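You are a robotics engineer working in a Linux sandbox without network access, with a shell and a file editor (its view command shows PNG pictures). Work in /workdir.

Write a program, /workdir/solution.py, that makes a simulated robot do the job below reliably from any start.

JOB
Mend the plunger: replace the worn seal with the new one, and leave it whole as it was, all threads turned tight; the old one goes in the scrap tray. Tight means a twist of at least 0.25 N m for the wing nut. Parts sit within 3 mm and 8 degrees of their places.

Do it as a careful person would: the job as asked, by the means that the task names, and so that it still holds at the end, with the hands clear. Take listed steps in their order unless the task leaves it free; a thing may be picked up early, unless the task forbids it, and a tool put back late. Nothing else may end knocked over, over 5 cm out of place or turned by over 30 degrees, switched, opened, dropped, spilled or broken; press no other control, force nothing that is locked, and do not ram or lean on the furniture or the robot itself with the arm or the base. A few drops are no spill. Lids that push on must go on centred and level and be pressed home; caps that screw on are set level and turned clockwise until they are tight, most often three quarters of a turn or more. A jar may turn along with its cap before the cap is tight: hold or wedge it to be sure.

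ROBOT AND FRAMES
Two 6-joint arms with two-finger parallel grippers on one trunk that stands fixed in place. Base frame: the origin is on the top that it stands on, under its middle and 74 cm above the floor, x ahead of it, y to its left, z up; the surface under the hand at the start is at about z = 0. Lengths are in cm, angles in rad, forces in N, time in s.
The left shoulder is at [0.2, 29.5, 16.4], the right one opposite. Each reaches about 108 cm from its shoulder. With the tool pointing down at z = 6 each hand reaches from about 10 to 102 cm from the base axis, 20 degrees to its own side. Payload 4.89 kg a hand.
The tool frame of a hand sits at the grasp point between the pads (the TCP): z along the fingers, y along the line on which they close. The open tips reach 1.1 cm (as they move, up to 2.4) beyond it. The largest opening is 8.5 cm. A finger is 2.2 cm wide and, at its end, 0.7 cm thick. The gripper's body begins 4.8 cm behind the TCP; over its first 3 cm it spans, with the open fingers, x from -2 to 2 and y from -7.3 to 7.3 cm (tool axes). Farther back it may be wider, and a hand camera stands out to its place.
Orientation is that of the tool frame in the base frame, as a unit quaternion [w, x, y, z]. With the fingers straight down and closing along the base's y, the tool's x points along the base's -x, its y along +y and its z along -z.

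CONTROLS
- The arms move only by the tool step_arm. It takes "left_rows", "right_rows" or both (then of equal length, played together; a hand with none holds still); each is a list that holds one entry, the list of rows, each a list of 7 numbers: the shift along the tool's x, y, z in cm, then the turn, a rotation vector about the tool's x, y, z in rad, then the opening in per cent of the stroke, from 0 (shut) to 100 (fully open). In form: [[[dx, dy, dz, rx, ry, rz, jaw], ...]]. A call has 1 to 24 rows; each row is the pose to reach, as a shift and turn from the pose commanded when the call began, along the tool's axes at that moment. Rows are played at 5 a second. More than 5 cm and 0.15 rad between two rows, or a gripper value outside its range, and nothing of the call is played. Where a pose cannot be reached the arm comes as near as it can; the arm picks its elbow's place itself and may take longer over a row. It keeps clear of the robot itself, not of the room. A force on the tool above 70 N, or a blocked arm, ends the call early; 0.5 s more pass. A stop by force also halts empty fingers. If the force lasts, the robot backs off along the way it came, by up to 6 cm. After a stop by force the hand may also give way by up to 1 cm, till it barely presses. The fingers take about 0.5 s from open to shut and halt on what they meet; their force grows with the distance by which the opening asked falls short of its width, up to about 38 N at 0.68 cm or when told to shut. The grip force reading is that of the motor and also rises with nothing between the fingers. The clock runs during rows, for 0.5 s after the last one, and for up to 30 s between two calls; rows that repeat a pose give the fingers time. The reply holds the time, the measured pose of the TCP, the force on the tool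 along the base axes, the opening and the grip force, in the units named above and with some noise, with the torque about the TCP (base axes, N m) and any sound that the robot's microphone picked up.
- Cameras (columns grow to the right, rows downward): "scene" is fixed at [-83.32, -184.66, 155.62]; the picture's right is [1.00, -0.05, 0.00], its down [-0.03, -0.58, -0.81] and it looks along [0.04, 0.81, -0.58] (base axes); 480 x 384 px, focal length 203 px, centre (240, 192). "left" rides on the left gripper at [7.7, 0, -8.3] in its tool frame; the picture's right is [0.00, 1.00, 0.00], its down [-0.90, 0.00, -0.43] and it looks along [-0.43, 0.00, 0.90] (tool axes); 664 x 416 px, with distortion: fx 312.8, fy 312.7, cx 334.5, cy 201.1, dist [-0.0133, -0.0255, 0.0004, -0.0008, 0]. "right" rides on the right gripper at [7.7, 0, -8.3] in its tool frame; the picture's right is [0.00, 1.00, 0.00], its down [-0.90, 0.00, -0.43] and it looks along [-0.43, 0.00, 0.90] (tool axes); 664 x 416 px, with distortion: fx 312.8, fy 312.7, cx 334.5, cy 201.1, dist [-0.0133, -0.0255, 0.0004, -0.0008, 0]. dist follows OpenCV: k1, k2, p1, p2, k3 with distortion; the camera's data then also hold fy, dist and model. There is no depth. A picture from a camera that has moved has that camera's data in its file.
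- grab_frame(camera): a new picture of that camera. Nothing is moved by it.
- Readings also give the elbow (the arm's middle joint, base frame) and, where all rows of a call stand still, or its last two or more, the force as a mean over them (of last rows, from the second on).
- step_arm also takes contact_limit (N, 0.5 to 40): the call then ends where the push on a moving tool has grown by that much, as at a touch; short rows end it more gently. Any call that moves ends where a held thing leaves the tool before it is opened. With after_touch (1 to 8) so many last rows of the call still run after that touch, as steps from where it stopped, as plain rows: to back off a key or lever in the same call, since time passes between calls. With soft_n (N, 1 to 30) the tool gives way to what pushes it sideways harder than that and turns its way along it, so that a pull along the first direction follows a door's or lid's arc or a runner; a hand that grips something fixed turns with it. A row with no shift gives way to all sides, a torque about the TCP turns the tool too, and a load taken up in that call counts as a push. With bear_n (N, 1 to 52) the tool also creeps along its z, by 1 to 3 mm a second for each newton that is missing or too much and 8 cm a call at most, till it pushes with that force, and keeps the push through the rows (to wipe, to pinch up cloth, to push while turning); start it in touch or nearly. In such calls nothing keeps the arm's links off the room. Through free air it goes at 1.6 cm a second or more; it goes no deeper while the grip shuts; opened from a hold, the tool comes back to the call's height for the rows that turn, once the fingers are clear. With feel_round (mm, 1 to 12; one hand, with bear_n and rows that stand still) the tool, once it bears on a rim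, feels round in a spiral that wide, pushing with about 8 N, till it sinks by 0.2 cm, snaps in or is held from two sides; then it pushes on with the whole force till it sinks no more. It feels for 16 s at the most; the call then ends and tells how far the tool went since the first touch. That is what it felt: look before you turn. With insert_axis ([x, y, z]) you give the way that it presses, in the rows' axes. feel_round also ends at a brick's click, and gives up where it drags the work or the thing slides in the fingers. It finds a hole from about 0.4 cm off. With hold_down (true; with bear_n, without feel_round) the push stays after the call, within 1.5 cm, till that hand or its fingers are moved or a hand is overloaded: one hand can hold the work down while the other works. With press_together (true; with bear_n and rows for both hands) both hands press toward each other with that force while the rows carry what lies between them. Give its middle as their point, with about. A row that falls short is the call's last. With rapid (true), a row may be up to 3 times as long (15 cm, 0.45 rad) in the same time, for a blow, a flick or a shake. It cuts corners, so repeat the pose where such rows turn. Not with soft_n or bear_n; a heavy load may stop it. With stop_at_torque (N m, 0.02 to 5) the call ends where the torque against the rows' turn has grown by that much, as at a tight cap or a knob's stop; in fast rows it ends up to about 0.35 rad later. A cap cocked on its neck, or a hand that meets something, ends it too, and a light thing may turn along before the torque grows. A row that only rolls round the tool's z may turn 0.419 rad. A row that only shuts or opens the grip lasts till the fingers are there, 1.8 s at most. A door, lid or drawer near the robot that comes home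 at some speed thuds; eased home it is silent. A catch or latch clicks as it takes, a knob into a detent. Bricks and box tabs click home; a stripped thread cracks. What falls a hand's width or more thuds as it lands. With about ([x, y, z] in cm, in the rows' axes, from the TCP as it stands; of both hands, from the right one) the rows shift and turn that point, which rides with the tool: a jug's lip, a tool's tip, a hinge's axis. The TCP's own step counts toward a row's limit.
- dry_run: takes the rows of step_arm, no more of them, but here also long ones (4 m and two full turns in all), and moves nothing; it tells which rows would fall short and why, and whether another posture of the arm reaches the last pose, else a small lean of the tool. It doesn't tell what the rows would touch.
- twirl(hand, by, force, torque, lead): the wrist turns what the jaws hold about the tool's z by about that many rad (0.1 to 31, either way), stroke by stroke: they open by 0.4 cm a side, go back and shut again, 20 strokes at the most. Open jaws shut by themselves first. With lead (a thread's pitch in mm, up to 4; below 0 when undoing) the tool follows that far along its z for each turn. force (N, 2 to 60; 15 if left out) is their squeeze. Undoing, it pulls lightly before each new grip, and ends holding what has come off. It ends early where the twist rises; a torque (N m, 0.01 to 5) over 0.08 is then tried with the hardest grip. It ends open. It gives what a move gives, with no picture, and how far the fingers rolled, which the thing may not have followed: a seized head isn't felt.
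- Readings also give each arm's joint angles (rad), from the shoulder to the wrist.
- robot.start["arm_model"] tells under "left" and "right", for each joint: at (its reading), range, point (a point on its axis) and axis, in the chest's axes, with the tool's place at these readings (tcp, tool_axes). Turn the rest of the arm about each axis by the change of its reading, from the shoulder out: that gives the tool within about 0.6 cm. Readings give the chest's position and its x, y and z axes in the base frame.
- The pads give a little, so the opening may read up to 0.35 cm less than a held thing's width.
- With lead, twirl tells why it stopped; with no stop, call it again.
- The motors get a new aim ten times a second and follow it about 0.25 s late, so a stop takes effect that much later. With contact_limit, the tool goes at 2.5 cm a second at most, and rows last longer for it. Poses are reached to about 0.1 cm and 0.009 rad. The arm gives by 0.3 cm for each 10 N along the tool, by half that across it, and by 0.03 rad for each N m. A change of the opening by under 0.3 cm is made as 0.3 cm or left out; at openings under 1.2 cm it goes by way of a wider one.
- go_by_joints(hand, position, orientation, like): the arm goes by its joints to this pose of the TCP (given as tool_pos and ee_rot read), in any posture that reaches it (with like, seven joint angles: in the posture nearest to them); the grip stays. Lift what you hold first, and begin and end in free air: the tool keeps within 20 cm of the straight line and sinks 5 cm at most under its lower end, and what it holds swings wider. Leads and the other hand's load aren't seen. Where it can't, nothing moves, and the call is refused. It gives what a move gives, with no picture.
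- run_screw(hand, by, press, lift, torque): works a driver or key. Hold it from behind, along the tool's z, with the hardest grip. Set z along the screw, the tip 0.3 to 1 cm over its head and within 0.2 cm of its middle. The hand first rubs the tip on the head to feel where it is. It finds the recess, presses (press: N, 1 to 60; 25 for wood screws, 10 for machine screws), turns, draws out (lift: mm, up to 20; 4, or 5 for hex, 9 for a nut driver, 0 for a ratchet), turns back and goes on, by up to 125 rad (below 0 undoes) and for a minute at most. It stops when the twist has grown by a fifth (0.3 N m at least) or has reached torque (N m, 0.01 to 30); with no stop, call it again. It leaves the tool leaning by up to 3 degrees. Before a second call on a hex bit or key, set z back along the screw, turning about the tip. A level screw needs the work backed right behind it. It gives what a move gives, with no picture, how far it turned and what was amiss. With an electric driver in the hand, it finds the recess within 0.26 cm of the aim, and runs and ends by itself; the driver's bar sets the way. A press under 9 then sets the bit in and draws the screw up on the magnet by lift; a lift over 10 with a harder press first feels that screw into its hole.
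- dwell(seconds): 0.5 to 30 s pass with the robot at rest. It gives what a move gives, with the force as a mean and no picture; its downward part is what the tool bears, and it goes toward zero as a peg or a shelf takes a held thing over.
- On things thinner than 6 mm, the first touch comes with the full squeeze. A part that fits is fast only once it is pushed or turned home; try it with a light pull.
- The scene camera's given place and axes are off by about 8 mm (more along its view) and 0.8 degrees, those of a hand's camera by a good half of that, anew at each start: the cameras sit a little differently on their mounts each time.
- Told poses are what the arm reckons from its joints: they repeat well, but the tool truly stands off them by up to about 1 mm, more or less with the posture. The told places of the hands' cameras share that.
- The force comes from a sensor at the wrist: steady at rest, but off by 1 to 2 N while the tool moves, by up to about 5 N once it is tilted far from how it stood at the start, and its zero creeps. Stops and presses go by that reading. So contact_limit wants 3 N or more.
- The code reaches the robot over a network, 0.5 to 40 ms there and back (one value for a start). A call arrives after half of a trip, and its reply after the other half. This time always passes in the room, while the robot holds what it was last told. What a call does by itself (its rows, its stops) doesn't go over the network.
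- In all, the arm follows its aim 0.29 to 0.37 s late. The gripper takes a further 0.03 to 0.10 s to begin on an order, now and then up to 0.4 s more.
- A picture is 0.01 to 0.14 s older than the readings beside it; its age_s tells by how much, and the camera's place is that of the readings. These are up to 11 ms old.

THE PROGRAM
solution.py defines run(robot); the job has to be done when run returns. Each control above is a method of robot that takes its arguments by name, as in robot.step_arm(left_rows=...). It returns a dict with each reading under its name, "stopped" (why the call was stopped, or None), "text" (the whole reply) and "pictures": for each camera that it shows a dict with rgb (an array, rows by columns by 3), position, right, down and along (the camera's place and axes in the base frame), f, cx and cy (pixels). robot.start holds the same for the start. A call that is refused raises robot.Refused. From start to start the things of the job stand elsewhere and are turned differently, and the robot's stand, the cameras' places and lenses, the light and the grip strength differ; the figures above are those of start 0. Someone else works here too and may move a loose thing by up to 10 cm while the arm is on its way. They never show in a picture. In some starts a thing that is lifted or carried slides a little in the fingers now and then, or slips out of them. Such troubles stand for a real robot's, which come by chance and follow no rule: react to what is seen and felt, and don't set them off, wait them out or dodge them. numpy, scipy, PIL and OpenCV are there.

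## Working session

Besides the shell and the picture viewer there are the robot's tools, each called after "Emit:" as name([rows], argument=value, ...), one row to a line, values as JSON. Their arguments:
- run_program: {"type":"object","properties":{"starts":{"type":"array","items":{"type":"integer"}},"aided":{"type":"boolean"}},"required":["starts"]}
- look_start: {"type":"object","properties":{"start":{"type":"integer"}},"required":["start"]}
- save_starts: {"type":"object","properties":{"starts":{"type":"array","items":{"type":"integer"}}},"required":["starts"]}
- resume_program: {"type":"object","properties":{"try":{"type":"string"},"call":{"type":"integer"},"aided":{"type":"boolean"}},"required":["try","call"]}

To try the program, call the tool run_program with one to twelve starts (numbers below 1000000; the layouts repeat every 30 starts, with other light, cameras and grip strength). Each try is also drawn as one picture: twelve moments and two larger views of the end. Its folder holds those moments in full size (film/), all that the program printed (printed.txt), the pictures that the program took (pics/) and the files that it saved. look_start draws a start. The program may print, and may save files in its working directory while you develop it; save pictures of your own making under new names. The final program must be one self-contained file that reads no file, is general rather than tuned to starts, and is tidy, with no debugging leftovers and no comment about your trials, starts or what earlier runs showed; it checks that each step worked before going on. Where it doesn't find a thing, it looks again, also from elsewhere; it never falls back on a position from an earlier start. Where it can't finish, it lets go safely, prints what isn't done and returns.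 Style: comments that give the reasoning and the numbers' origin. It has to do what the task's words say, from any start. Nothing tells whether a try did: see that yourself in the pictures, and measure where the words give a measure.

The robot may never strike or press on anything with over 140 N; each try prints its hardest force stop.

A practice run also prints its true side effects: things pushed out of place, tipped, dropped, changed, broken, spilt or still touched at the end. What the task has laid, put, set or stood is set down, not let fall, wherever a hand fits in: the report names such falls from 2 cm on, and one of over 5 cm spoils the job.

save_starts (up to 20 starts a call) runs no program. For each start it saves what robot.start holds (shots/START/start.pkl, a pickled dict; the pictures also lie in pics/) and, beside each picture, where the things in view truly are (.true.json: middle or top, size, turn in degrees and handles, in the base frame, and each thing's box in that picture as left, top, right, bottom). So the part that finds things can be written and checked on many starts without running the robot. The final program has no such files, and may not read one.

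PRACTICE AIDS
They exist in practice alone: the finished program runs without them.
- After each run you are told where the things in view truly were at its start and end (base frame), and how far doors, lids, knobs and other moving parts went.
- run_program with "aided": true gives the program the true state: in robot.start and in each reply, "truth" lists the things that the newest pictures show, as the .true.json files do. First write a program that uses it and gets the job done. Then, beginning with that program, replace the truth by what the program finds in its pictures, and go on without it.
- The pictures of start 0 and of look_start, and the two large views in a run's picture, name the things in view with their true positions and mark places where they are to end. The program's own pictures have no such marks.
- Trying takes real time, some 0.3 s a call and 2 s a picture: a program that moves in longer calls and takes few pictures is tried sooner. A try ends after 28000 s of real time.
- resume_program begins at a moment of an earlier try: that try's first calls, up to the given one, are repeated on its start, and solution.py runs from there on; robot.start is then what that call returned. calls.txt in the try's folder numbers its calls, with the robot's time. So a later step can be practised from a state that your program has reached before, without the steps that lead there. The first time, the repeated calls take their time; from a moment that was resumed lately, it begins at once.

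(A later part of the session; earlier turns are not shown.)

```bash
cd /workdir && cat src/c_arm.py && cat dev/wrap.py dev/build.sh dev/sum.sh dev/h.py dev/unrec.py
```

```text
# ---------------------------------------------------------------- moving

class Pose(NamedTuple):
    """The TCP and the tool's attitude. The yaw counts whole turns, as the wrist's stops do."""
    p: np.ndarray
    yaw: float
    lean: float = 0.0

    @property
    def axes(self):
        return attitude(self.yaw, self.lean)

    def raised(self, by):
        return self._replace(p=self.p + by * Z)

    def at_height(self, z):
        return self.raised(z - self.p[2])

    def toward(self, other, share):
        return Pose(*(a + (b - a) * share for a, b in zip(self, other)))

    def steps_to(self, other, shift, angle):
        swing = np.hypot(other.yaw - self.yaw, other.lean - self.lean)
        return max(1, int(np.ceil(max(np.linalg.norm(other.p - self.p) / shift, swing / angle))))


def camera_at(eye, yaw, lean):
    return Pose(np.array(eye) - attitude(yaw, lean) @ (7.7, 0, -8.3), yaw, lean)


def wrist_middle(place):
    """The right hand's yaw over a place with its last joint at zero; the wrist stands 13.3 cm off the arm's plane."""
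    x, y = place[:2] - RIGHT_BASE[:2]
    return np.arctan2(y, x) - np.arcsin(min(1.0, 13.3 / np.hypot(x, y)))


WRIST_RANGE = 2.8       # the last joint stops at 3.05


class Arm:
    """Rows count from the pose last commanded, so that is kept: as read in free air, as reckoned under load."""

    def __init__(self, robot, side):
        self.robot, self.side, self.reading = robot, side, robot.start
        self.opening = min(self.gap, STROKE)
        self.pose = Pose(self.position, 0.0)
        self.resync()

    def read(self, name):
        return np.array(self.reading[f"{self.side}_{name}"], float)

    @property
    def position(self):
        return self.read("tool_pos")

    @property
    def axes(self):
        return Rotation.from_quat(np.roll(self.read("ee_rot"), -1)).as_matrix()

    @property
    def gap(self):
        return float(self.read("finger_gap"))

    @property
    def force(self):
        return self.read("mean force" if f"{self.side}_mean force" in self.reading else "contact_force")

    @property
    def twist(self):
        return self.read("wrist_torque")[2]

    def resync(self):
        self.aim_axes = axes = self.axes
        yaw = self.pose.yaw + wrap(np.arctan2(-axes[0, 1], axes[1, 1]) - self.pose.yaw)
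        self.pose = Pose(self.position, yaw, np.arcsin(-axes[2, 0]))

    def rows(self, poses):
        jaw = 100 * np.clip(self.opening / STROKE, 0, 1)
        return {f"{self.side}_rows": [[[*map(float, (pose.p - self.pose.p) @ self.aim_axes),
                                       *map(float, Rotation.from_matrix(self.aim_axes.T @ pose.axes).as_rotvec()),
                                       float(jaw)] for pose in poses]]}

    def play(self, poses, **options):
        self.reading = self.robot.step_arm(**self.rows(poses), **options)
        self.pose, self.aim_axes = poses[-1], poses[-1].axes
        return bool(self.reading["stopped"])

    def can_reach(self, poses):
        legs, last = [], self.pose
        for pose in poses:
            n = last.steps_to(pose, 25, 1.2)
            legs += [last.toward(pose, (i + 1) / n) for i in range(n)]
            last = pose
        try:
            return "fall short" not in self.robot.dry_run(**self.rows(legs))["text"]
        except self.robot.Refused:
            return False

    def move(self, goal, speed=4.0):
        """Through free air, easing in and out (the fastest row is 1.5 times the mean); speed is in cm a row."""
        start = self.pose
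        count = start.steps_to(goal, speed / 1.5, 0.13 / 1.5)
        legs = -(-count // 22)
        n = -(-count // legs)
        ease = [t * t * (3 - 2 * t) for t in np.arange(1, n + 1) / n] + [1, 1]
        for leg in range(legs):
            here, there = self.pose, start.toward(goal, (leg + 1) / legs)
            stopped = self.play([here.toward(there, t) for t in ease])
            self.resync()
            if stopped or self.pose.steps_to(there, 1.0, 0.06) > 1:
                raise Trouble(f"the {self.side} arm did not get to {np.round(there.p, 1)}")

    def feel(self, goal, step, limit=5.0):
        """Goes on until something resists; True if so. A stop comes 1.25 rows late, at 33 N for each cm."""
        while True:
            here = self.pose
            n = here.steps_to(goal, step, 0.1)
            poses = [here.toward(goal, (i + 1) / n) for i in range(min(n, 22))]
            stopped = self.play(poses + poses[-1:], contact_limit=limit)
            self.resync()
            if stopped or self.pose.steps_to(poses[-1], 0.6, 0.06) > 1:
                return True
            if n <= 22:
                return False

    def grip(self, opening):
        self.opening = opening
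        self.reading = self.robot.step_arm(**{f"{self.side}_rows": [[[0.0] * 6 + [100 * float(opening) / STROKE]] * 2]})

    def nudge(self, shift=(0, 0, 0), angle=0.0, rate=0.3, **options):
        """A shift, or a roll about the upright tool, from the commanded pose alone, for use under load."""
        n = max(1, int(np.ceil(abs(angle) / rate)))
        step = np.r_[np.array(shift) @ self.aim_axes, 0, 0, -angle] / n
        rows = [[*map(float, step * min(i + 1, n)), 100 * float(self.opening) / STROKE] for i in range(n + 3)]
        self.reading = self.robot.step_arm(**{f"{self.side}_rows": [rows]}, **options)
        self.pose = Pose(self.pose.p + shift, self.pose.yaw + angle, self.pose.lean)
        self.aim_axes = self.aim_axes @ turn(-Z * angle)
        if self.reading["stopped"]:
            self.resync()
        return bool(self.reading["stopped"])



# ======== development wrapper (not part of the final program)
import pickle, traceback, time as _time
np.set_printoptions(precision=2, suppress=True, linewidth=200)
LOG = open('log.txt', 'w'); REC = []; STATE = dict(truth={}, n=0, t=0, tag=[])
def log(*a): print(f"[{STATE['n']} {STATE['t']:.0f}]", *a, file=LOG, flush=True)
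def true_name(job, part):
    return {'lower seal': 'worn seal', 'upper seal': 'seal', 'spacer': 'brass spacer'}.get(part.name, part.name)
class Spy:
    def __init__(s, robot): s.r, s.start, s.Refused = robot, robot.start, robot.Refused
    def __getattr__(s, name):
        def call(**kw):
            out = getattr(s.r, name)(**kw); STATE['n'] += 1; STATE['t'] = out.get('time', STATE['t']); STATE['last'] = out
            if name == 'dry_run':
                if 'fall short' in out['text']: log('  dry:', out['text'][:150].replace('\n', ' '))
            elif name != 'grab_frame':
                extra = [l for l in out['text'].split('\n') if l and not l.startswith(('left', 'right', 'chest', 'head', 'time', 'stopped'))]
                if out['stopped'] or extra: log('  stop:', (out['stopped'] or '').replace('stopped in ', '').replace('(right hand): the force on the tool changed by as much as was asked', 'touch')[:60], out['right_tool_pos'], out['right_contact_force'], 'gap', out['right_finger_gap'], *extra)
                print(STATE['n'], STATE['t'], STATE['tag'][-1:], out['right_tool_pos'], out.get('right_mean force', out['right_contact_force']), out['right_wrist_torque'], out['right_finger_gap'], out['right_finger_force'], file=CALLS, flush=True)
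            for t in out.get('truth') or []:
                if 'centre' in t:
                    old = STATE['truth'].get(t['name']); j = STATE.get('job')
                    if name == 'grab_frame' and old and j and np.linalg.norm(np.subtract(old['centre'], t['centre'])) > .25 and old['centre'][2] < 2.5 and not (j.held and true_name(j, j.held) == t['name']) and t['centre'][2] < 2.5:
                        log('  MOVED', t['name'], old['centre'], '->', t['centre'], old['yaw'], t['yaw'], t['tilt'])
                    STATE['truth'][t['name']] = t
            return out
        return call
CALLS = open('calls_dev.txt', 'w')
def traced(name):
    f = getattr(Job, name)
    def g(s, *a, **k):
        STATE['tag'].append(name); lab = ' '.join(x.name for x in a if isinstance(x, Part))
        log(name, lab)
        try:
            out = f(s, *a, **k)
            if out is False: log(name, '-> False')
            return out
        finally: STATE['tag'].pop()
    setattr(Job, name, g)
for _n in TRACE if 'TRACE' in globals() else 'survey calibrate undo_nut lay_down take_off scrap pick_up put_on do_up_nut tighten search set_down'.split():
    traced(_n)
_look = Job.look
def look(s):
    v = _look(s); out = STATE['last']; p = dict(out['pictures']['right']); p['rgb'] = cv2.imencode('.png', p['rgb'])[1].tobytes()
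    REC.append(dict(tag=STATE['tag'][-1] if STATE['tag'] else '', n=STATE['n'], pic=p, pos=s.arm.position, rot=s.arm.axes, gap=s.arm.gap, truth=out.get('truth'), mount=s.mount, rod=s.rod,
                    held=s.held and s.held.name, hold=s.hold, stack=[q.name for q in s.stack], places={q.name: q.place for q in s.parts}, tray=s.tray,
                    leaflet=s.leaflet and (s.leaflet.normals, s.leaflet.offsets)))
    STATE['now'] = {t['name']: t for t in out.get('truth') or [] if 'centre' in t}
    return v
Job.look = look
_see = Job.see_part
def see_part(s, view, part):
    ok = _see(s, view, part); t = STATE['truth'].get(true_name(s, part))
    log('  see', part.name, ok, part.place, f'pic {len(REC) - 1}', *(('err', (part.place - t['centre'])[:2], 'tilt', t['tilt']) if t and ok else ('true', t)))
    return ok
Job.see_part = see_part
_hold = Job.check_hold
def check_hold(s):
    h0 = s.hold; v = _hold(s); t = STATE['now'].get(true_name(s, s.held)); A = s.arm.axes
    c = s.arm.position + A @ (s.hold[0] + s.hold[1][:, 2] * s.held.shape.height / 2)
    tilt = np.degrees(np.arccos(np.clip((A @ s.hold[1])[2, 2], -1, 1)))
    log('  hold', s.held.name, f'pic {len(REC) - 1}', 'slid', s.hold[0] - h0[0], 'tilt %.1f' % tilt, *(('| err', (c - t['centre']) @ A, 'true tilt', t['tilt'], 'SLIP' if np.linalg.norm(c - t['centre']) > .3 or t['tilt'] > 3 or s.hold is not h0 else '') if t else ('UNSEEN',)))
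    return v
Job.check_hold = check_hold
_appr = Job.approach
def approach(s, *a, **k):
    p = _appr(s, *a, **k); log('  approach', p and (p.p, round(p.yaw, 2), round(p.lean, 2))); return p
Job.approach = approach
_cal = Job.calibrate
def calibrate(s):
    _cal(s); log('  mount', s.mount * (1, 1, 1, 57, 57, 57), 'rod', s.rod, 'worn', s.worn.name, 'wings', round(np.degrees(s.nut.heading)))
Job.calibrate = calibrate
_close = Job.close_on
def close_on(s, part, foot):
    ok = _close(s, part, foot)
    if not ok: log('  close failed', part.name, s.arm.gap)
    if ok and REFPICS and STATE['tag'][-1] in ('take_off', 'pick_up'): STATE['tag'].append('ref'); s.look(); STATE['tag'].pop()
    return ok
Job.close_on = close_on
REFPICS = True
_init = Job.__init__
def init(s, robot): _init(s, robot); STATE['job'] = s
Job.__init__ = init
_run = run
def run(robot):
    try: _run(Spy(robot)); log('END')
    except Exception as e:
        log('FAIL', traceback.format_exc()[-900:]); print('FAIL', repr(e)[:100])
        try: STATE['job'].look(); log(STATE['now'])
        except Exception: pass
    pickle.dump(REC, open('rec.pkl', 'wb'))
cd /workdir; cat src/a_geom.py src/b_eyes.py src/c_arm.py src/d_job.py > src/final.py; cat src/final.py dev/wrap.py > solution.py; python -c "import ast;ast.parse(open('solution.py').read())"
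# summary of the last batch's logs
cd /workdir; N=${1:-$(ls -d runs/* | tail -1 | sed 's/runs\/\([0-9]*\)_.*/\1/')}
for d in $(ls -d runs/${N}_* | sort -t t -k3 -n); do echo "== $d"; mkdir -p data/${d#runs/}; cp $d/rec.pkl $d/log.txt data/${d#runs/}/ 2>/dev/null; grep -E "MOVED|SLIP|UNSEEN|False|FAIL|Error|Trouble|Lost|END|None|failed|search|dry:|since|sound|heard|NOTE" $d/log.txt | cut -c1-${2:-200} | awk '!(/dry:/ && c++>2)' | head -${3:-25}; done; date
import sys,time; sys.path.insert(0,'dev')
exec(open('src/a_geom.py').read()+open('src/b_eyes.py').read())
from unrec import load
np.set_printoptions(precision=2,suppress=True,linewidth=200)
SH={'lower seal':SEAL,'upper seal':SEAL,'new seal':SEAL,'spacer':SPACER,'follower':FOLLOWER,'wing nut':NUT}
TN={'lower seal':'worn seal','upper seal':'seal','spacer':'brass spacer'}
def V(r,m=None):
    v=View(r['pic'],r['mount'] if m is None else m); v.hand=(r['pos'],r['rot'],r['gap']); return v
def crop(r,v,centre,h,size,fits=(),cols=((0,255,255),(255,0,255))):
    u0=v.project(np.array(centre,float)).astype(int)-h; k=size/2/h
    im=cv2.copyMakeBorder(r['pic']['rgb'],400,400,400,400,0)[u0[1]+400:u0[1]+400+2*h,u0[0]+400:u0[0]+400+2*h]
    im=cv2.resize(im,(size,size),interpolation=cv2.INTER_CUBIC)
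    for f,c in zip(fits,cols):
        for p in (v.project(f.points+f.place)-u0+.5)*k-.5: cv2.circle(im,tuple(np.round(p).astype(int)),1,c,-1)
    return im[::-1,::-1].copy()
def sheet(T,cols,out='m.png'):
    T=T+[T[0]*0]*(-len(T)%cols); cv2.imwrite(out,np.vstack([np.hstack(T[i:i+cols]) for i in range(0,len(T),cols)])[...,::-1])
import sys,pickle,cv2,numpy as np,os
from PIL import Image, ImageDraw
def load(d):
    R=pickle.load(open(d+'/rec.pkl','rb'))
    for r in R:
        r['pic']['rgb']=cv2.imdecode(np.frombuffer(r['pic']['rgb'],np.uint8),1)
    return R
if __name__=='__main__':
    out,cols,sc=sys.argv[1],int(sys.argv[2]),float(sys.argv[3]); tags=sys.argv[4].split(',')
    ims=[]
    for d in sys.argv[5:]:
        for i,r in enumerate(load(d)):
            if r['tag'] in tags or tags==['all']:
                m=Image.fromarray(r['pic']['rgb']).rotate(180); m=m.resize((int(664*sc),int(416*sc)),Image.LANCZOS)
                ImageDraw.Draw(m).text((3,3),f"{d.split('/')[-1]} {i} {r['tag']}",fill=(255,255,0)); ims.append(m)
    w,h=ims[0].size
    W=Image.new('RGB',(cols*w,((len(ims)+cols-1)//cols)*h))
    for i,m in enumerate(ims): W.paste(m,((i%cols)*w,(i//cols)*h))
    W.save(out)
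```

```bash
cd /workdir && cat src/d_job.py
```

```text
# ---------------------------------------------------------------- the job

class Lost(Trouble):
    """The part has left the fingers."""


OVER_ROD = 20.5         # TCP height at which the open fingers and any held part clear the whole plunger
HOVER = 7.0             # the last look at a part is from so far over its grip
PLAY = 1.6              # the jaws open so much wider than a part
WINGS_FREE = 7.5        # opening at which the fingers swing clear of the wings
GOOD = 0.5              # edge match: true fits give 0.6 to 0.9, wood and other parts under 0.4
TIGHT = 0.45            # N m; the task's 0.25 with room for the sensor's noise and the nut's settling
SURVEY = [camera_at((23, -3, 53), 0, -0.25), camera_at((25, 20, 50), 0.3, -0.25),
          camera_at((28, -24, 50), 0, -0.35), camera_at((42, 0, 53), 0, -0.25)]
AHEAD = [camera_at((15, -14, 50), 0, 0.35), camera_at((20, 5, 55), 0, 0.15)]


class Job:
    def __init__(self, robot):
        self.robot = robot
        self.arm, self.idle = Arm(robot, "right"), Arm(robot, "left")
        self.mount = np.zeros(6)
        self.leaflet = self.rod = self.tray = None
        # The tips go as deep as what lies below allows, less 0.2 cm for the arm's error. At the
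        # lowest seal it is the palm that sets the limit, 4.8 cm behind the TCP and over the rod's end.
        self.stack = [Part("lower seal", SEAL, 5.2, 0.55, 6.6), Part("spacer", SPACER, 4.08, 1.45, 7.0),
                      Part("upper seal", SEAL, 5.2, 0.35, 9.8), Part("follower", FOLLOWER, 3.0, 1.4, 10.2),
                      Part("wing nut", NUT, 2.27, 0.22, 12.8)]
        self.nut = self.stack[-1]
        self.new = Part("new seal", SEAL, 5.2, 0.55, 6.6)
        self.parts = self.stack + [self.new]
        self.worn = None
        self.held = None            # the part in the fingers
        self.hold = None            # its foot and its axes in the tool frame
        self.todo = []

    # ---- the room

    def plunger_shape(self):
        return Shape.stacked([(ROD, 0)] + [(part.shape, part.seat) for part in self.stack])

    def blocks(self, but=None, stack=True):
        blocks = list(ROBOT_BLOCKS)
        if self.leaflet is not None:
            blocks.append(self.leaflet)
        if self.tray is not None:
            blocks += tray_blocks(*self.tray)
        if self.rod is not None:
            blocks += [Block.post(self.rod, 4.3, 4.3), Block.post(self.rod, 5.8, 1.0)]     # the clamp and its lugs
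            if stack:
                top = max([6.6] + [part.seat + part.shape.height for part in self.stack])
                blocks += [Block.post(self.rod, 2.8, top), Block.post(self.rod, 0.8, ROD_TOP)]
        return blocks + [Block.post(part.place, part.shape.radius, part.place[2] + part.shape.height)
                         for part in self.parts if part.place is not None and part is not but]

    def skin(self, gap):
        """The hand with what it holds, in the tool frame."""
        points = hand_points(gap)
        if self.held:
            foot, axes = self.hold
            a = np.arange(12) * np.pi / 6
            rim = np.c_[np.cos(a), np.sin(a), 0 * a] * self.held.shape.radius
            points = np.vstack([points, foot + rim @ axes.T, foot + (rim + self.held.shape.height * Z) @ axes.T])
        return points

    @staticmethod
    def room(poses, skin, blocks):
        """The least clearance on the straight ways through the poses."""
        along = [poses[0]]
        for a, b in zip(poses, poses[1:]):
            n = a.steps_to(b, 2.0, 0.2)
            along += [a.toward(b, (i + 1) / n) for i in range(n)]
        return min(clearance(skin @ pose.axes.T + pose.p, blocks) for pose in along)

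    def route(self, goal):
        """Up, across and down, as low as is clear, if need be bowed away from the mast; None if there is no way."""
        start, skin, blocks = self.arm.pose, self.skin(self.arm.gap), self.blocks()
        need = min(1.5, *(self.room([pose], skin, blocks) - 0.2 for pose in (start, goal)))
        for rise, bow in sorted(itertools.product(range(0, 32, 4), (0, 10)), key=sum):
            z = max(start.p[2], goal.p[2]) + rise
            middle = start.toward(goal, 0.5).at_height(z)
            way = [start.at_height(z), *[middle._replace(p=middle.p + bow * X)] * (bow > 0), goal.at_height(z), goal]
            if self.room([start] + way, skin, blocks) >= need:
                return way
        return None

    def follow(self, way):
        for pose in way:
            if self.arm.pose.steps_to(pose, 0.3, 0.03) > 1:
                self.arm.move(pose, speed=3.0 if self.held else 4.5)
                self.check_grip()

    def travel(self, goal, then=()):
        """Goes there, provided the arm can also reach the poses that are to follow."""
        way = self.route(goal)
        if way is None or not self.arm.can_reach(way + list(then)):
            return False
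        self.follow(way)
        return True

    def yaws(self, place, first=0.0, step=np.pi / 12):
        middle = wrist_middle(place)
        return [yaw for yaw in first + span(3 * np.pi, step) if abs(yaw - middle) < WRIST_RANGE]

    def approach(self, poses, gap, blocks, hover):
        """Goes over the best of these poses: with room round the hand, upright, and turning little."""
        skin, ranked = self.skin(gap), []
        for pose in poses:
            room = self.room([pose, hover(pose)], skin, blocks)
            if room > 0.3:
                ranked.append((3 * max(0, 1.6 - room) + 6 * abs(pose.lean) + 0.15 * abs(pose.yaw - self.arm.pose.yaw)
                               + 0.2 * abs(pose.yaw - wrist_middle(pose.p)), len(ranked), pose))
        for _, _, pose in sorted(ranked)[:80]:
            if self.travel(hover(pose), [pose.raised(-0.5)]):
                return pose
        return None

    # ---- looking

    def look(self):
        view = View(self.robot.grab_frame(camera="right")["pictures"]["right"], self.mount)
        view.hand = self.arm.position, self.arm.axes, self.arm.gap
        return view

    def make_room(self):
        """Both hands start higher than anything on the bench; the left one waits high up and to its side."""
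        self.idle.move(Pose(np.array([58.0, 30.0, 58.0]), 0.0))
        self.arm.opening = STROKE
        self.arm.move(self.arm.pose.at_height(max(45.0, self.arm.pose.p[2])))

    def survey(self):
        """Finds the leaflet, the plunger and the tray, from further places if the first look misses one."""
        self.leaflet_views = []
        for pose in [AHEAD[0], SURVEY[0], AHEAD[1]]:
            self.arm.move(pose)
            self.leaflet_views.append(self.look())
            if len(self.leaflet_views) > 1 and self.place_leaflet():
                break
        else:       # with no leaflet to steer round, nothing is in the way
            self.leaflet = None
        view = self.leaflet_views[1]
        for pose in SURVEY[1:] + [None]:
            fit = find_plunger(view, self.plunger_shape(), self.blocks())
            if fit and fit.match > 0.42:
                self.rod = fit.place
                return
            if pose:
                self.arm.move(pose)
                view = self.look()
        raise Trouble("the plunger was not found")

    def place_leaflet(self):
        foot, heading, contrast = find_leaflet(self.leaflet_views)
        self.leaflet = leaflet_block(foot, heading)
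        return contrast > 0.12      # 0.25 is the most; a wrong place gives about half of a true one

    def calibrate(self):
        """Looks at the plunger from all round: the camera's error turns with the hand, the rod stays."""
        sightings, views = [], []
        for shift, z, yaw, reach in (((0, 0), 30, 0, 2.0), ((0, 0), OVER_ROD, 0, 1.2), ((0, 0), OVER_ROD, np.pi / 2, 1.2),
                                     ((3, 7), OVER_ROD, np.pi / 2, 0.7), ((0, 0), OVER_ROD, -np.pi / 2, 0.7)):
            if self.travel(Pose(self.rod + (*shift, z), yaw)):
                view = self.look()
                fit = fit_plunger(view, self.plunger_shape(), self.rod, reach)
                if fit.match > GOOD:
                    sightings.append((view, (fit.place + 11 * Z - view.eye) @ view.axes))
                    views.append(view)
                    self.mount, self.rod, misfit = solve_mount(sightings)
        if len(sightings) < 3 or misfit > 4:
            raise Trouble("the plunger could not be measured")
        for view in self.leaflet_views:
            view.remount(self.mount)
        if self.leaflet is not None:
            self.place_leaflet()

        # The worn seal has gone black; a sound one is as warm in colour as the new one.
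        def warmth(seal):
            walls = [view.sample(view.colours, self.rod + (seal.seat + 0.7) * Z + np.array(
                [turn(Z * a) @ (view.eye - self.rod) * (1, 1, 0) for a in span(0.9, 0.1)])
                * 2.6 / flat_distance(view.eye, self.rod)) for view in views if flat_distance(view.eye, self.rod) > 6]
            return np.median(np.concatenate(walls)[:, WARM])
        self.worn = min((part for part in self.stack if part.shape is SEAL), key=warmth)
        self.new.seat, self.new.tips = self.worn.seat, self.worn.tips
        self.see_wings(views[-1], self.nut.seat)

    def see_wings(self, view, height):
        fit = fit_standing(view, NUT, self.rod + height * Z, 0.0)
        if fit.match > 0.4:
            self.nut.axes = fit.axes
        return fit.match > 0.4

    def see_tray(self, view):
        found = find_tray(view)
        if found and found[2] > 0.6:
            self.tray = found[:2]
            return True
        return False

    def see_part(self, view, part):
        """Looks for a loose part in one picture, first where it was."""
        others = [other.place for other in self.parts if other is not part and other.place is not None]
        spots = [] if part.place is None else [part.place]
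        for search in (False, True):
            if search:
                spots = loose_spots(view, self.blocks(but=part))
            fits = [fit_standing(view, part.shape, spot, 1.8) for spot in spots]
            fits = [fit for fit in fits if fit.match > GOOD and all(flat_distance(fit.place, p) > 2.5 for p in others)]
            if fits:
                fit = max(fits, key=lambda fit: fit.match)
                part.place, part.axes = fit.place, fit.axes
                return True
        return False

    def search(self, what, sees, near=None):
        """Looks from over the place where a thing last was, then over the whole bench."""
        nearby = [] if near is None else [camera_at(near + (0, 0, 40), 0, -0.3)]
        for pose in nearby + SURVEY:
            if self.travel(pose) and sees(self.look()):
                return
        raise Trouble(f"the {what} was not found")

    def search_part(self, part):
        near, part.place = part.place, None
        self.search(part.name, lambda view: self.see_part(view, part), near)

    # ---- holding

    def close_on(self, part, foot):
        """Shuts 1 cm under the width, which gives the full grip; the pads give by up to 0.35 cm."""
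        self.arm.grip(part.width - 1.0)
        if not -0.45 < self.arm.gap - part.width < 0.25:
            return False
        axes = self.arm.axes
        self.held, self.hold = part, ((foot - self.arm.position) @ axes * (1, 0, 1), axes.T @ part.axes)
        return True

    def release(self, opening):
        self.arm.grip(opening)
        self.held = self.hold = None

    def check_grip(self):
        if self.held and self.arm.gap < self.held.width - 0.6:
            part, self.held, self.hold = self.held, None, None
            part.place = None
            raise Lost(f"the {part.name} slipped out")

    def check_hold(self):
        """Measures how the part lies in the fingers now, since it may have slid on the way."""
        self.check_grip()
        view = self.look()
        tcp, axes, _ = view.hand
        fit = fit_held(view, self.held.shape, tcp + axes @ self.hold[0], axes @ self.hold[1])
        hold = (fit.place - tcp) @ axes * (1, 0, 1), axes.T @ fit.axes
        if fit.match > GOOD and (np.linalg.norm(hold[0] - self.hold[0]) > 0.55 or hold[1][:, 2] @ self.hold[1][:, 2] < np.cos(0.1)):
            self.hold = hold
        return view

    def grip_pose(self, part, foot, yaw, lean=0.0):
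        """The middle of the pads' last 1.2 cm goes on the part's axis; a leaning tip's corner clears the bench."""
        height = max(part.tips + 0.6, 0.22 + 0.6 * np.cos(lean) + 1.1 * abs(np.sin(lean)))
        return Pose(foot + height * Z - attitude(yaw, lean) @ Z * (tip(part.width) - 0.6), yaw, lean)

    def carry_pose(self, foot, yaw):
        """The pose that puts the held part upright with its foot there."""
        up = self.hold[1][:, 2]
        lean = np.arctan2(-up[0], -up[2])
        return Pose(foot - attitude(yaw, lean) @ self.hold[0], yaw, lean)

    def set_down(self, pose):
        """Lowers the held part till the bench takes it, and only then lets go."""
        part = self.held
        early = self.arm.feel(pose.raised(0.6), 0.4)
        touched = early or self.arm.feel(pose.raised(-0.8), 0.1, limit=4.0)
        self.check_grip()
        if not touched or self.arm.position[2] > pose.p[2] + 0.7:
            self.arm.move(pose.raised(HOVER))
            return False
        axes = self.arm.axes
        part.place = (self.arm.position + axes @ self.hold[0]) * (1, 1, 0)
        part.axes = axes @ self.hold[1]
        part.axes = turn(Z * part.heading)
        self.release(part.width + PLAY)
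        self.arm.move(self.arm.pose.raised(HOVER), speed=2.0)
        return True

    def free_spots(self, avoid):
        """Places on the bench with room for the open hand, where it can stand upright, near the plunger."""
        spots = grid(np.arange(12, 55, 1.5), np.arange(-45, 28, 1.5), [0])
        spots = spots[flat_distance(spots, RIGHT_BASE) > 30]     # nearer in, the arm's own base is in the way
        blocks = self.blocks() + [Block.post(spot, 2, 3) for spot in avoid]
        blocks.append(Block.box(self.tray[0], *TRAY[:2] / 2, 0, TRAY[2], self.tray[1]))
        room = np.min([block.distance_across(spots) for block in blocks], 0)
        score = np.minimum(room, 9.0) - 0.1 * flat_distance(spots, self.rod)
        return spots[score.argmax()]

    def lay_down(self):
        part, avoid = self.held, []
        for _ in range(6):
            spot = self.free_spots(avoid)
            avoid.append(spot)
            pose = self.approach([self.carry_pose(spot, yaw) for yaw in self.yaws(spot)], part.width + PLAY,
                                 self.blocks(), lambda pose: pose.raised(4.0))
            if pose:
                self.check_hold()
                if self.set_down(self.carry_pose(spot, pose.yaw)):
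                    return
        raise Trouble(f"no place was found for the {part.name}")

    def pick_up(self, part):
        """Takes a part from the bench with the hand upright; from a cramped place it is first moved into the open."""
        for _ in range(10):
            if part.place is None:
                self.search_part(part)
            opening = part.width + PLAY
            self.arm.opening = opening
            yaws = self.yaws(part.place)
            if part.shape.wing:     # the pads need the hub's flanks, between the wings
                yaws = [yaw for yaw in self.yaws(part.place, part.heading) if abs(wrap(yaw - part.heading, np.pi)) < 0.3]
            poses = [self.grip_pose(part, part.place, yaw, lean) for yaw in yaws for lean in (0, -0.25, 0.25, -0.5, 0.5, -0.7)]
            pose = self.approach(poses, opening, self.blocks(but=part), lambda pose: pose.raised(HOVER))
            if pose is None:
                raise Trouble(f"the {part.name} lies where the hand cannot get at it")
            before, heading = part.place, part.heading
            if not self.see_part(self.look(), part):
                self.search_part(part)
                continue
            if flat_distance(before, part.place) > 0.8 or part.shape.wing and abs(wrap(part.heading - heading, np.pi)) > 0.2:
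                continue
            pose = self.grip_pose(part, part.place, pose.yaw, pose.lean)
            self.arm.move(pose.raised(3.5))
            if self.arm.feel(pose, 0.3) or not self.close_on(part, part.place):
                self.release(opening)
                self.arm.move(pose.raised(HOVER), speed=2.0)
                continue
            part.place = None
            self.arm.move(pose.raised(4.0), speed=1.5)
            self.check_grip()
            if pose.lean == 0:
                return
            self.lay_down()
        raise Trouble(f"the {part.name} could not be picked up")

    # ---- on the rod

    def take_off(self, part):
        """Draws the top part off the rod."""
        foot, opening = self.rod + part.seat * Z, part.width + PLAY
        self.arm.opening = opening
        pose = self.approach([self.grip_pose(part, foot, yaw) for yaw in self.yaws(self.rod)], opening,
                             self.blocks(stack=False), lambda pose: pose.at_height(OVER_ROD))
        if pose is None:
            raise Trouble("the hand cannot get at the plunger")
        self.arm.move(pose.at_height(OVER_ROD - 2))
        if self.arm.feel(pose.raised(1.5), 0.4) or self.arm.feel(pose, 0.2) or not self.close_on(part, foot):
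            self.release(opening)
            self.arm.move(pose.at_height(OVER_ROD), speed=2.0)
            raise Trouble(f"the {part.name} could not be gripped")
        self.draw_off()

    def draw_off(self):
        if self.arm.feel(self.arm.pose.at_height(OVER_ROD), 0.4, limit=15.0):
            raise Trouble(f"the {self.held.name} sticks on the rod")
        self.stack.remove(self.held)
        self.check_grip()

    def over_rod(self, yaws):
        """Brings the held part upright and centred to 0.6 cm over the rod's end; gives the pose that touches it."""
        end = self.rod + ROD_TOP * Z
        pose = self.approach([self.carry_pose(self.rod + self.held.seat * Z, yaw) for yaw in yaws], self.held.width + PLAY,
                             self.blocks(stack=False), lambda pose: pose.at_height(OVER_ROD))
        if pose is None:
            raise Trouble("the hand cannot get at the plunger")
        self.check_hold()
        pose = self.carry_pose(end, pose.yaw)
        self.arm.move(pose.raised(1.8))
        self.arm.feel(pose.raised(0.6), 0.2)
        return pose

    def put_on(self, part):
        pose = self.over_rod(self.yaws(self.rod))
        if self.arm.feel(pose.raised(-1.2), 0.1, limit=4.0):
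            self.check_grip()
            self.arm.play([self.arm.pose] * 3, bear_n=5.0, feel_round=5.0)
            self.arm.resync()
        seat = pose.p[2] - ROD_TOP + part.seat
        if self.arm.position[2] > seat + 0.6:
            self.arm.feel(self.arm.pose.at_height(seat + 0.5), 0.3, limit=15.0)
        touched = self.arm.feel(self.arm.pose.at_height(seat - 0.7), 0.1, limit=10.0)
        self.check_grip()
        if not touched or abs(self.arm.position[2] - seat) > 0.35:
            self.arm.feel(self.arm.pose.at_height(OVER_ROD), 0.4, limit=15.0)
            return False
        self.release(part.width + PLAY)
        self.stack.append(part)
        self.arm.move(self.arm.pose.at_height(OVER_ROD), speed=2.0)
        return True

    # ---- the wing nut

    def sweeps(self, yaws, angle):
        """Those of the yaws from which the wrist and the room allow a stroke by that angle, the best first."""
        skin, blocks, middle = self.skin(WINGS_FREE), self.blocks(stack=False), wrist_middle(self.rod)
        low = self.grip_pose(self.nut, self.rod + self.nut.seat * Z, 0.0)
        fine = [yaw for yaw in yaws if abs(yaw + angle - middle) < WRIST_RANGE
                and self.room([low._replace(yaw=yaw), low._replace(yaw=yaw + angle)], skin, blocks) > 1.0]
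        return sorted(fine, key=lambda yaw: abs(yaw + angle / 2 - middle))

    def threaded(self):
        """A pull of 0.3 cm meets 6 to 10 N while the thread holds, and next to none once the nut is free."""
        before = self.arm.force[2]
        self.arm.nudge(0.3 * Z)
        pull = before - self.arm.force[2]
        self.arm.nudge(-0.3 * Z)
        return pull > 3.0

    def regrip_nut(self, angle):
        self.release(WINGS_FREE)
        self.arm.nudge(angle=angle, rate=0.4)
        if not self.close_on(self.nut, self.arm.position - (self.nut.tips + tip(self.nut.width)) * Z):
            raise Trouble("the fingers missed the wing nut's hub")

    def undo_nut(self):
        """Half turns by the hub, rising with the thread, until a light pull lifts the nut."""
        nut, foot = self.nut, self.rod + self.nut.seat * Z
        self.arm.opening = WINGS_FREE
        for yaw in self.sweeps(self.yaws(self.rod, nut.heading, np.pi), np.pi):
            pose = self.grip_pose(nut, foot, yaw)
            if self.travel(pose.at_height(OVER_ROD), [pose, pose._replace(yaw=yaw + np.pi)]):
                break
        else:
            raise Trouble("the hand has no room to turn the wing nut")
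        self.arm.move(pose.raised(3.0))
        if self.arm.feel(pose, 0.3) or not self.close_on(nut, foot):
            raise Trouble("the fingers missed the wing nut's hub")
        for _ in range(2 * self.strokes()):
            self.arm.nudge(PITCH / 2 * Z, np.pi)
            if not self.threaded():
                self.arm.resync()
                return self.draw_off()
            self.regrip_nut(-np.pi)
        raise Trouble("the wing nut does not come off")

    def strokes(self):
        return int(np.ceil(2 * (ROD_TOP - self.nut.seat) / PITCH))

    def do_up_nut(self):
        """Starts the nut on the thread and runs it down in half turns until the twist rises."""
        nut = self.nut
        pose = self.over_rod(self.sweeps(self.yaws(self.rod), -np.pi)[:3])
        self.arm.feel(pose.raised(-0.4), 0.1, limit=4.0)
        self.check_grip()
        for stroke in range(2 * self.strokes()):
            seated = self.arm.nudge(-PITCH / 2 * Z, -np.pi, rate=0.2, stop_at_torque=0.15)
            if stroke == 0 and not self.threaded():
                self.arm.resync()
                self.arm.feel(self.arm.pose.at_height(OVER_ROD), 0.4, limit=15.0)
                return False
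            if seated:
                break
            self.regrip_nut(np.pi)
        nut.axes = self.arm.axes @ self.hold[1]
        self.release(WINGS_FREE)
        self.stack.append(nut)
        self.arm.resync()
        self.arm.move(self.arm.pose.at_height(OVER_ROD), speed=2.0)
        return True

    def tighten(self):
        """The hub slips in the pads at about 0.3 N m, so the last bit is done across the wings' tips."""
        for _ in range(4):
            if not self.see_wings(self.look(), self.nut.seat):
                raise Trouble("the wing nut is not down on the follower")
            self.arm.opening = WINGS_FREE
            for yaw in self.sweeps(self.yaws(self.rod, self.nut.heading + np.pi / 2, np.pi), -1.0):
                pose = Pose(self.rod + (self.nut.seat + 3.1) * Z, yaw)
                if self.travel(pose.at_height(OVER_ROD), [pose, pose._replace(yaw=yaw - 1.0)]):
                    break
            else:
                raise Trouble("the hand has no room to tighten the wing nut")
            self.arm.move(pose.raised(2.5))
            twist = 0.0
            if not self.arm.feel(pose, 0.3):
                zero = self.arm.twist
                self.arm.grip(2 * NUT.radius - 1.0)
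                for _ in range(33 if abs(self.arm.gap - 2 * NUT.radius) < 0.4 else 0):
                    self.arm.nudge(angle=-0.03)
                    twist = self.arm.twist - zero
                    if twist > TIGHT:
                        break
            self.arm.grip(WINGS_FREE)
            self.arm.resync()
            self.arm.move(self.arm.pose.at_height(OVER_ROD), speed=2.0)
            if twist > TIGHT:
                return
        raise Trouble("the wing nut did not get tight")

    # ---- the scrap tray

    def scrap(self):
        part = self.held
        for _ in range(6):
            middle, heading = self.tray
            foot = middle + TRAY_FLOOR * Z
            pose = self.approach([self.carry_pose(foot, yaw) for yaw in self.yaws(middle, heading)], part.width + 1.0,
                                 self.blocks(), lambda pose: pose.raised(12.0))
            if pose is None:
                raise Trouble("the hand cannot get at the scrap tray")
            if not self.see_tray(self.check_hold()):
                self.search("scrap tray", self.see_tray, middle)
            elif flat_distance(middle, self.tray[0]) < 1.0 and abs(wrap(heading - self.tray[1], np.pi)) < 0.15:
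                pose = self.carry_pose(self.tray[0] + TRAY_FLOOR * Z, pose.yaw)
                self.arm.move(pose.raised(4.0), speed=2.5)
                if self.set_down(pose):
                    return
        raise Trouble("the worn seal could not be set in the scrap tray")

    def run(self):
        self.make_room()
        self.survey()
        self.calibrate()
        view = self.leaflet_views[1]
        if not self.see_tray(view):
            self.search("scrap tray", self.see_tray)
        if not self.see_part(view, self.new):
            self.search_part(self.new)
        above = self.stack[self.stack.index(self.worn) + 1:]
        self.undo_nut()
        self.lay_down()
        for part in above[-2::-1]:
            self.take_off(part)
            self.lay_down()
        self.take_off(self.worn)
        self.scrap()
        for part in [self.new] + above:
            for _ in range(4):
                self.pick_up(part)
                if self.do_up_nut() if part is self.nut else self.put_on(part):
                    break
                self.lay_down()
            else:
                raise Trouble(f"the {part.name} does not go on")
        self.tighten()
        self.arm.move(self.arm.pose.at_height(30))


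def run(robot):
    Job(robot).run()
```

View /workdir/start0/pics/000_left.png

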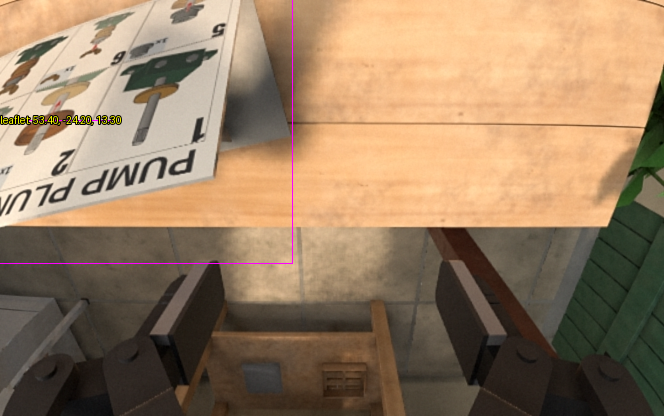

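```bash
cd /workdir && ls runs data | head -100; cat data/017_start9/log.txt | cut -c1-220 | head -120
```

```text
data:
017_start1
017_start14
017_start28
017_start3
017_start4
017_start9
c0
c1
c10
c11
c12
c13
c14
c15
c16
c17
c18
c19
c2
c20
c21
c22
c23
c24
c25
c26
c27
c28
c29
c3
c4
c5
c6
c7
c8
c9
r0a

runs:
002_start1
004_start3
005_start3
006_start3
007_start3
008_start3
009_start3
010_start3
011_start3
012_start3
013_start0
013_start1
013_start19
013_start2
013_start20
013_start4
014_start10
014_start11
014_start12
014_start13
014_start14
014_start15
014_start3
014_start5
014_start6
014_start7
014_start8
014_start9
015_start16
015_start17
015_start18
015_start21
015_start22
015_start23
015_start24
015_start25
015_start26
015_start27
015_start28
015_start29
016_start0
017_start1
017_start14
017_start28
017_start3
017_start4
017_start9
[2 5] survey 
[6 10] calibrate 
[20 29]   dry: right hand would fall short: row 4, 5 (row 4: joint 6 at its end (1 is at the shoulder); short by 0.5 cm and 1.012 rad; another posture of the arm rea
[20 29]   mount [ 0.11  0.31 -1.47 -0.12  0.   -0.15] rod [ 24.96 -12.07   0.  ] worn lower seal wings 90
[20 29]   see new seal True [34.24 -9.81  0.  ] pic 5 err [-0.06 -0.01] tilt 0
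[20 29] undo_nut 
[96 187] lay_down 
[99 192]   approach (array([16.5 , -0.  ,  2.65]), np.float64(0.79), np.float64(-0.0))
[100 192]   hold wing nut pic 6 slid [0. 0. 0.] tilt 0.1 | err [ 0.03  0.   -0.05] true tilt 0 
[100 192] set_down 
[102 197]   stop: row 8 touch; the commanded pose now lies on the row's line,  [16.49, 0.0, 2.65] [0.2, 0.5, 0.5] gap 2.21
[104 201] take_off follower
[107 205]   approach (array([ 24.96, -12.07,  13.97]), np.float64(0.79), 0.0)
[113 216] lay_down 
[116 221]   approach (array([ 31.44, -25.52,   3.8 ]), np.float64(0.26), np.float64(0.01))
[117 221]   hold follower pic 8 slid [0. 0. 0.] tilt 0.1 | err [ 0.04 -0.01 -0.04] true tilt 0 
[117 221] set_down 
[119 226]   stop: row 8 touch; the commanded pose now lies on the row's line,  [31.49, -25.54, 3.82] [0.3, -0.5, 0.4] gap 3.0
[121 230] take_off upper seal
[124 234]   approach (array([ 24.96, -12.07,  12.22]), np.float64(0.52), 0.0)
[130 247] lay_down 
[133 252]   approach (array([29.99,  1.49,  2.45]), np.float64(0.79), np.float64(-0.0))
[134 252]   hold upper seal pic 10 slid [0. 0. 0.] tilt 0.1 | err [ 0.08 -0.02 -0.03] true tilt 0 
[134 252] set_down 
[136 257]   stop: row 10 touch; the commanded pose now lies on the row's line, [29.96, 1.49, 2.46] [0.2, -0.2, 0.9] gap 5.16
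[138 260] take_off spacer
[141 264]   approach (array([ 24.96, -12.07,  10.7 ]), np.float64(0.79), 0.0)
[148 280] lay_down 
[151 285]   approach (array([ 12.01, -11.99,   3.73]), np.float64(0.79), np.float64(-0.0))
[152 285]   hold spacer pic 12 slid [0. 0. 0.] tilt 0.5 | err [ 0.03 -0.02 -0.01] true tilt 0 
[152 285] set_down 
[154 290]   stop: row 9 touch; the commanded pose now lies on the row's line,  [12.01, -11.95, 3.72] [0.0, -0.2, -2.1] gap 4.08
[156 293] take_off lower seal
[159 297]   approach (array([ 24.96, -12.07,   9.22]), np.float64(0.79), 0.0)
[166 315] scrap 
[169 320]   approach (array([24.14, 16.54,  3.03]), np.float64(0.03), np.float64(0.0))
[170 320]   hold lower seal pic 14 slid [-0.36  0.    0.46] tilt 5.0 | err [-0.22  0.04  0.44] true tilt 0 SLIP
[171 323] set_down 
[173 329]   stop: row 15 touch; the commanded pose now lies on the row's line, [23.83, 16.76, 3.04] [-0.7, -0.7, 0.9] gap 5.21
[175 332] pick_up new seal
[179 344]   approach (array([34.24, -9.81,  2.62]), np.float64(3.14), 0)
[180 344]   see new seal True [34.34 -9.87  0.  ] pic 15 err [ 0.04 -0.07] tilt 0
[185 352] put_on new seal
[189 362]   approach (array([ 24.91, -12.12,   9.2 ]), np.float64(0.79), np.float64(-0.0))
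[190 362]   hold new seal pic 17 slid [0. 0. 0.] tilt 0.5 | err [0.05 0.02 0.03] true tilt 0 
[195 377]   stop: row 10 touch; the commanded pose now lies on the row's line, [24.92, -12.08, 9.18] [0.3, 0.0, 1.7] gap 5.21
[197 381] pick_up spacer
[200 386]   approach (array([ 12.  , -11.97,   3.7 ]), np.float64(0.79), 0)
[201 386]   see spacer True [ 12.03 -11.95   0.  ] pic 18 err [-0.07 -0.05] tilt 0
[204 391]   close failed spacer 3.07
[207 395]   approach (array([ 12.03, -11.95,   3.7 ]), np.float64(0.79), 0)
[208 395]   see spacer True [  3.04 -11.99   0.  ] pic 19 err [-0.06 -0.09] tilt 0
[210 399]   approach (array([  3.04, -11.99,   3.7 ]), np.float64(1.31), 0)
[211 399]   see spacer True [  3.09 -11.98   0.  ] pic 20 err [-0.01 -0.08] tilt 0
[216 407] put_on spacer
[219 413]   approach (array([ 24.97, -12.06,  10.73]), np.float64(0.79), np.float64(-0.01))
[220 413]   hold spacer pic 22 slid [0. 0. 0.] tilt 0.2 | err [ 0.03 -0.04  0.03] true tilt 0 
[225 428]   stop: row 10 touch; the commanded pose now lies on the row's line, [24.93, -12.08, 10.74] [0.7, -0.3, -1.2] gap 4.03
[227 431] pick_up upper seal
[230 436]   approach (array([29.97,  1.5 ,  2.42]), np.float64(0.79), 0)
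[231 436]   see upper seal True [29.94  1.45  0.  ] pic 23 err [-0.06 -0.05] tilt 0
[236 444] put_on upper seal
[239 449]   approach (array([ 24.98, -12.05,  12.23]), np.float64(0.79), np.float64(-0.0))
[240 449]   hold upper seal pic 25 slid [0. 0. 0.] tilt 0.6 | err [0.1  0.04 0.05] true tilt 1 
[245 462]   stop: row 10 touch; the commanded pose now lies on the row's line, [25.02, -12.04, 12.2] [-0.4, -0.2, 1.4] gap 5.11
[247 466] pick_up follower
[250 471]   approach (array([ 31.57, -25.53,   3.77]), np.float64(0.26), 0)
[251 471]   see follower True [ 31.6  -25.54   0.  ] pic 26 err [ 0.   -0.04] tilt 0
[256 479] put_on follower
[259 484]   approach (array([ 24.97, -12.06,  13.93]), np.float64(0.52), np.float64(-0.0))
[260 484]   hold follower pic 28 slid [0. 0. 0.] tilt 0.7 | err [ 0.04 -0.   -0.05] true tilt 1 
[265 497]   stop: row 10 touch; the commanded pose now lies on the row's line, [25.05, -12.01, 13.93] [0.3, -0.3, 1.3] gap 3.0
[267 500] pick_up wing nut
[270 504]   approach (array([16.49,  0.  ,  2.64]), np.float64(0.79), 0)
[271 504]   see wing nut True [16.41 -0.07 -0.  ] pic 29 err [ 0.01 -0.07] tilt 0
[272 504]   approach (array([16.41, -0.07,  2.64]), np.float64(0.79), 0)
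[273 504]   see wing nut True [16.42 -0.07 -0.  ] pic 30 err [ 0.02 -0.07] tilt 0
[278 512] do_up_nut 
[281 518]   approach (array([ 24.96, -12.07,  15.45]), np.float64(1.83), np.float64(-0.0))
[282 518]   hold wing nut pic 32 slid [-0.36  0.    0.42] tilt 4.5 | err [-0.14  0.03  0.42] true tilt 0 SLIP
[285 525]   stop: row 11 touch; the commanded pose now lies on the row's line, [24.99, -12.13, 16.58] [0.1, 0.9, 1.5] gap 2.21
[289 535] do_up_nut -> False
[289 535] lay_down 
[292 543]   approach (array([32.91, -0.05,  3.09]), np.float64(0.52), np.float64(-0.08))
[293 543]   hold wing nut pic 33 slid [0. 0. 0.] tilt 0.3 | err [-0.17  0.04  0.43] true tilt 6 SLIP
[293 543] set_down 
[295 548]   stop: row 12 touch; the commanded pose now lies on the row's line, [32.89, -0.06, 2.73] [-0.7, 0.1, 0.9] gap 2.21
[297 552] pick_up wing nut
[299 553]   approach (array([32.97, -0.  ,  2.64]), np.float64(0.52), 0)
[300 553]   see wing nut True [32.66 -0.21 -0.  ] pic 34 err [-0.04 -0.11] tilt 0
[305 561] do_up_nut 
[308 568]   approach (array([ 24.94, -12.02,  15.47]), np.float64(1.83), np.float64(-0.0))
[309 568]   hold wing nut pic 36 slid [-0.45  0.    0.47] tilt 5.0 | err [-0.19  0.03  0.54] true tilt 0 SLIP
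[316 584] do_up_nut -> False
[316 584] lay_down 
[319 592]   approach (array([32.9 , -0.06,  3.16]), np.float64(0.52), np.float64(-0.09))
[320 592]   hold wing nut pic 37 slid [0. 0. 0.] tilt 0.2 | err [-0.24  0.04  0.48] true tilt 6 SLIP
[320 592] set_down 
[322 598]   stop: row 14 touch; the commanded pose now lies on the row's line, [32.91, -0.08, 2.76] [-0.7, 0.4, 1.1] gap 2.23
[324 602] pick_up wing nut
[326 603]   approach (array([33.01, -0.01,  2.64]), np.float64(0.53), 0)
[327 603]   see wing nut True [32.71 -0.25 -0.  ] pic 38 err [ 0.01 -0.05] tilt 0
[332 612] do_up_nut 
[335 618]   approach (array([ 24.94, -12.03,  15.4 ]), np.float64(1.83), np.float64(-0.0))
[336 618]   hold wing nut pic 40 slid [0. 0. 0.] tilt 0.2 | err [ 0.05  0.02 -0.02] true tilt 0 
[339 624]   stop: row 9 touch; the commanded pose now lies on the row's line,  [25.01, -12.02, 16.38] [-0.3, -0.3, 1.0] gap 2.23
[386 740]   stop: row 3 (right hand): the torque grew by the amount asked; the [25.01, -12.02, 15.37] [0.5, -0.5, 1.7] gap 2.23
[388 743] tighten 
[415 782]   stop: row 3 (right hand): the held thing left the tool; the comman [24.98, -12.13, 15.86] [0.2, -1.3, 0.5] gap 4.63
[453 836]   stop: row 4 (right hand): the held thing left the tool; the comman [24.92, -12.08, 15.85] [-1.2, 0.2, 1.8] gap 4.61
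[496 896]   stop: row 2 (right hand): the held thing left the tool; the comman [24.99, -12.05, 15.83] [0.3, -1.3, 1.0] gap 4.61
[537 953]   stop: row 3 (right hand): the held thing left the tool; the comman [24.98, -12.08, 15.84] [0.2, 0.3, 1.5] gap 4.63
[552 974] FAIL Traceback (most recent call last):
  File "solution.py", line 1282, in run
    try: _run(Spy(robot)); log('END')
         ~~~~^^^^^^^^^^^^
  File "solution.py", line 1195, in run
    Job(robot).run()
    ~~~~~~~~~~~~~~^^
  File "solution.py", line 1190, in run
```

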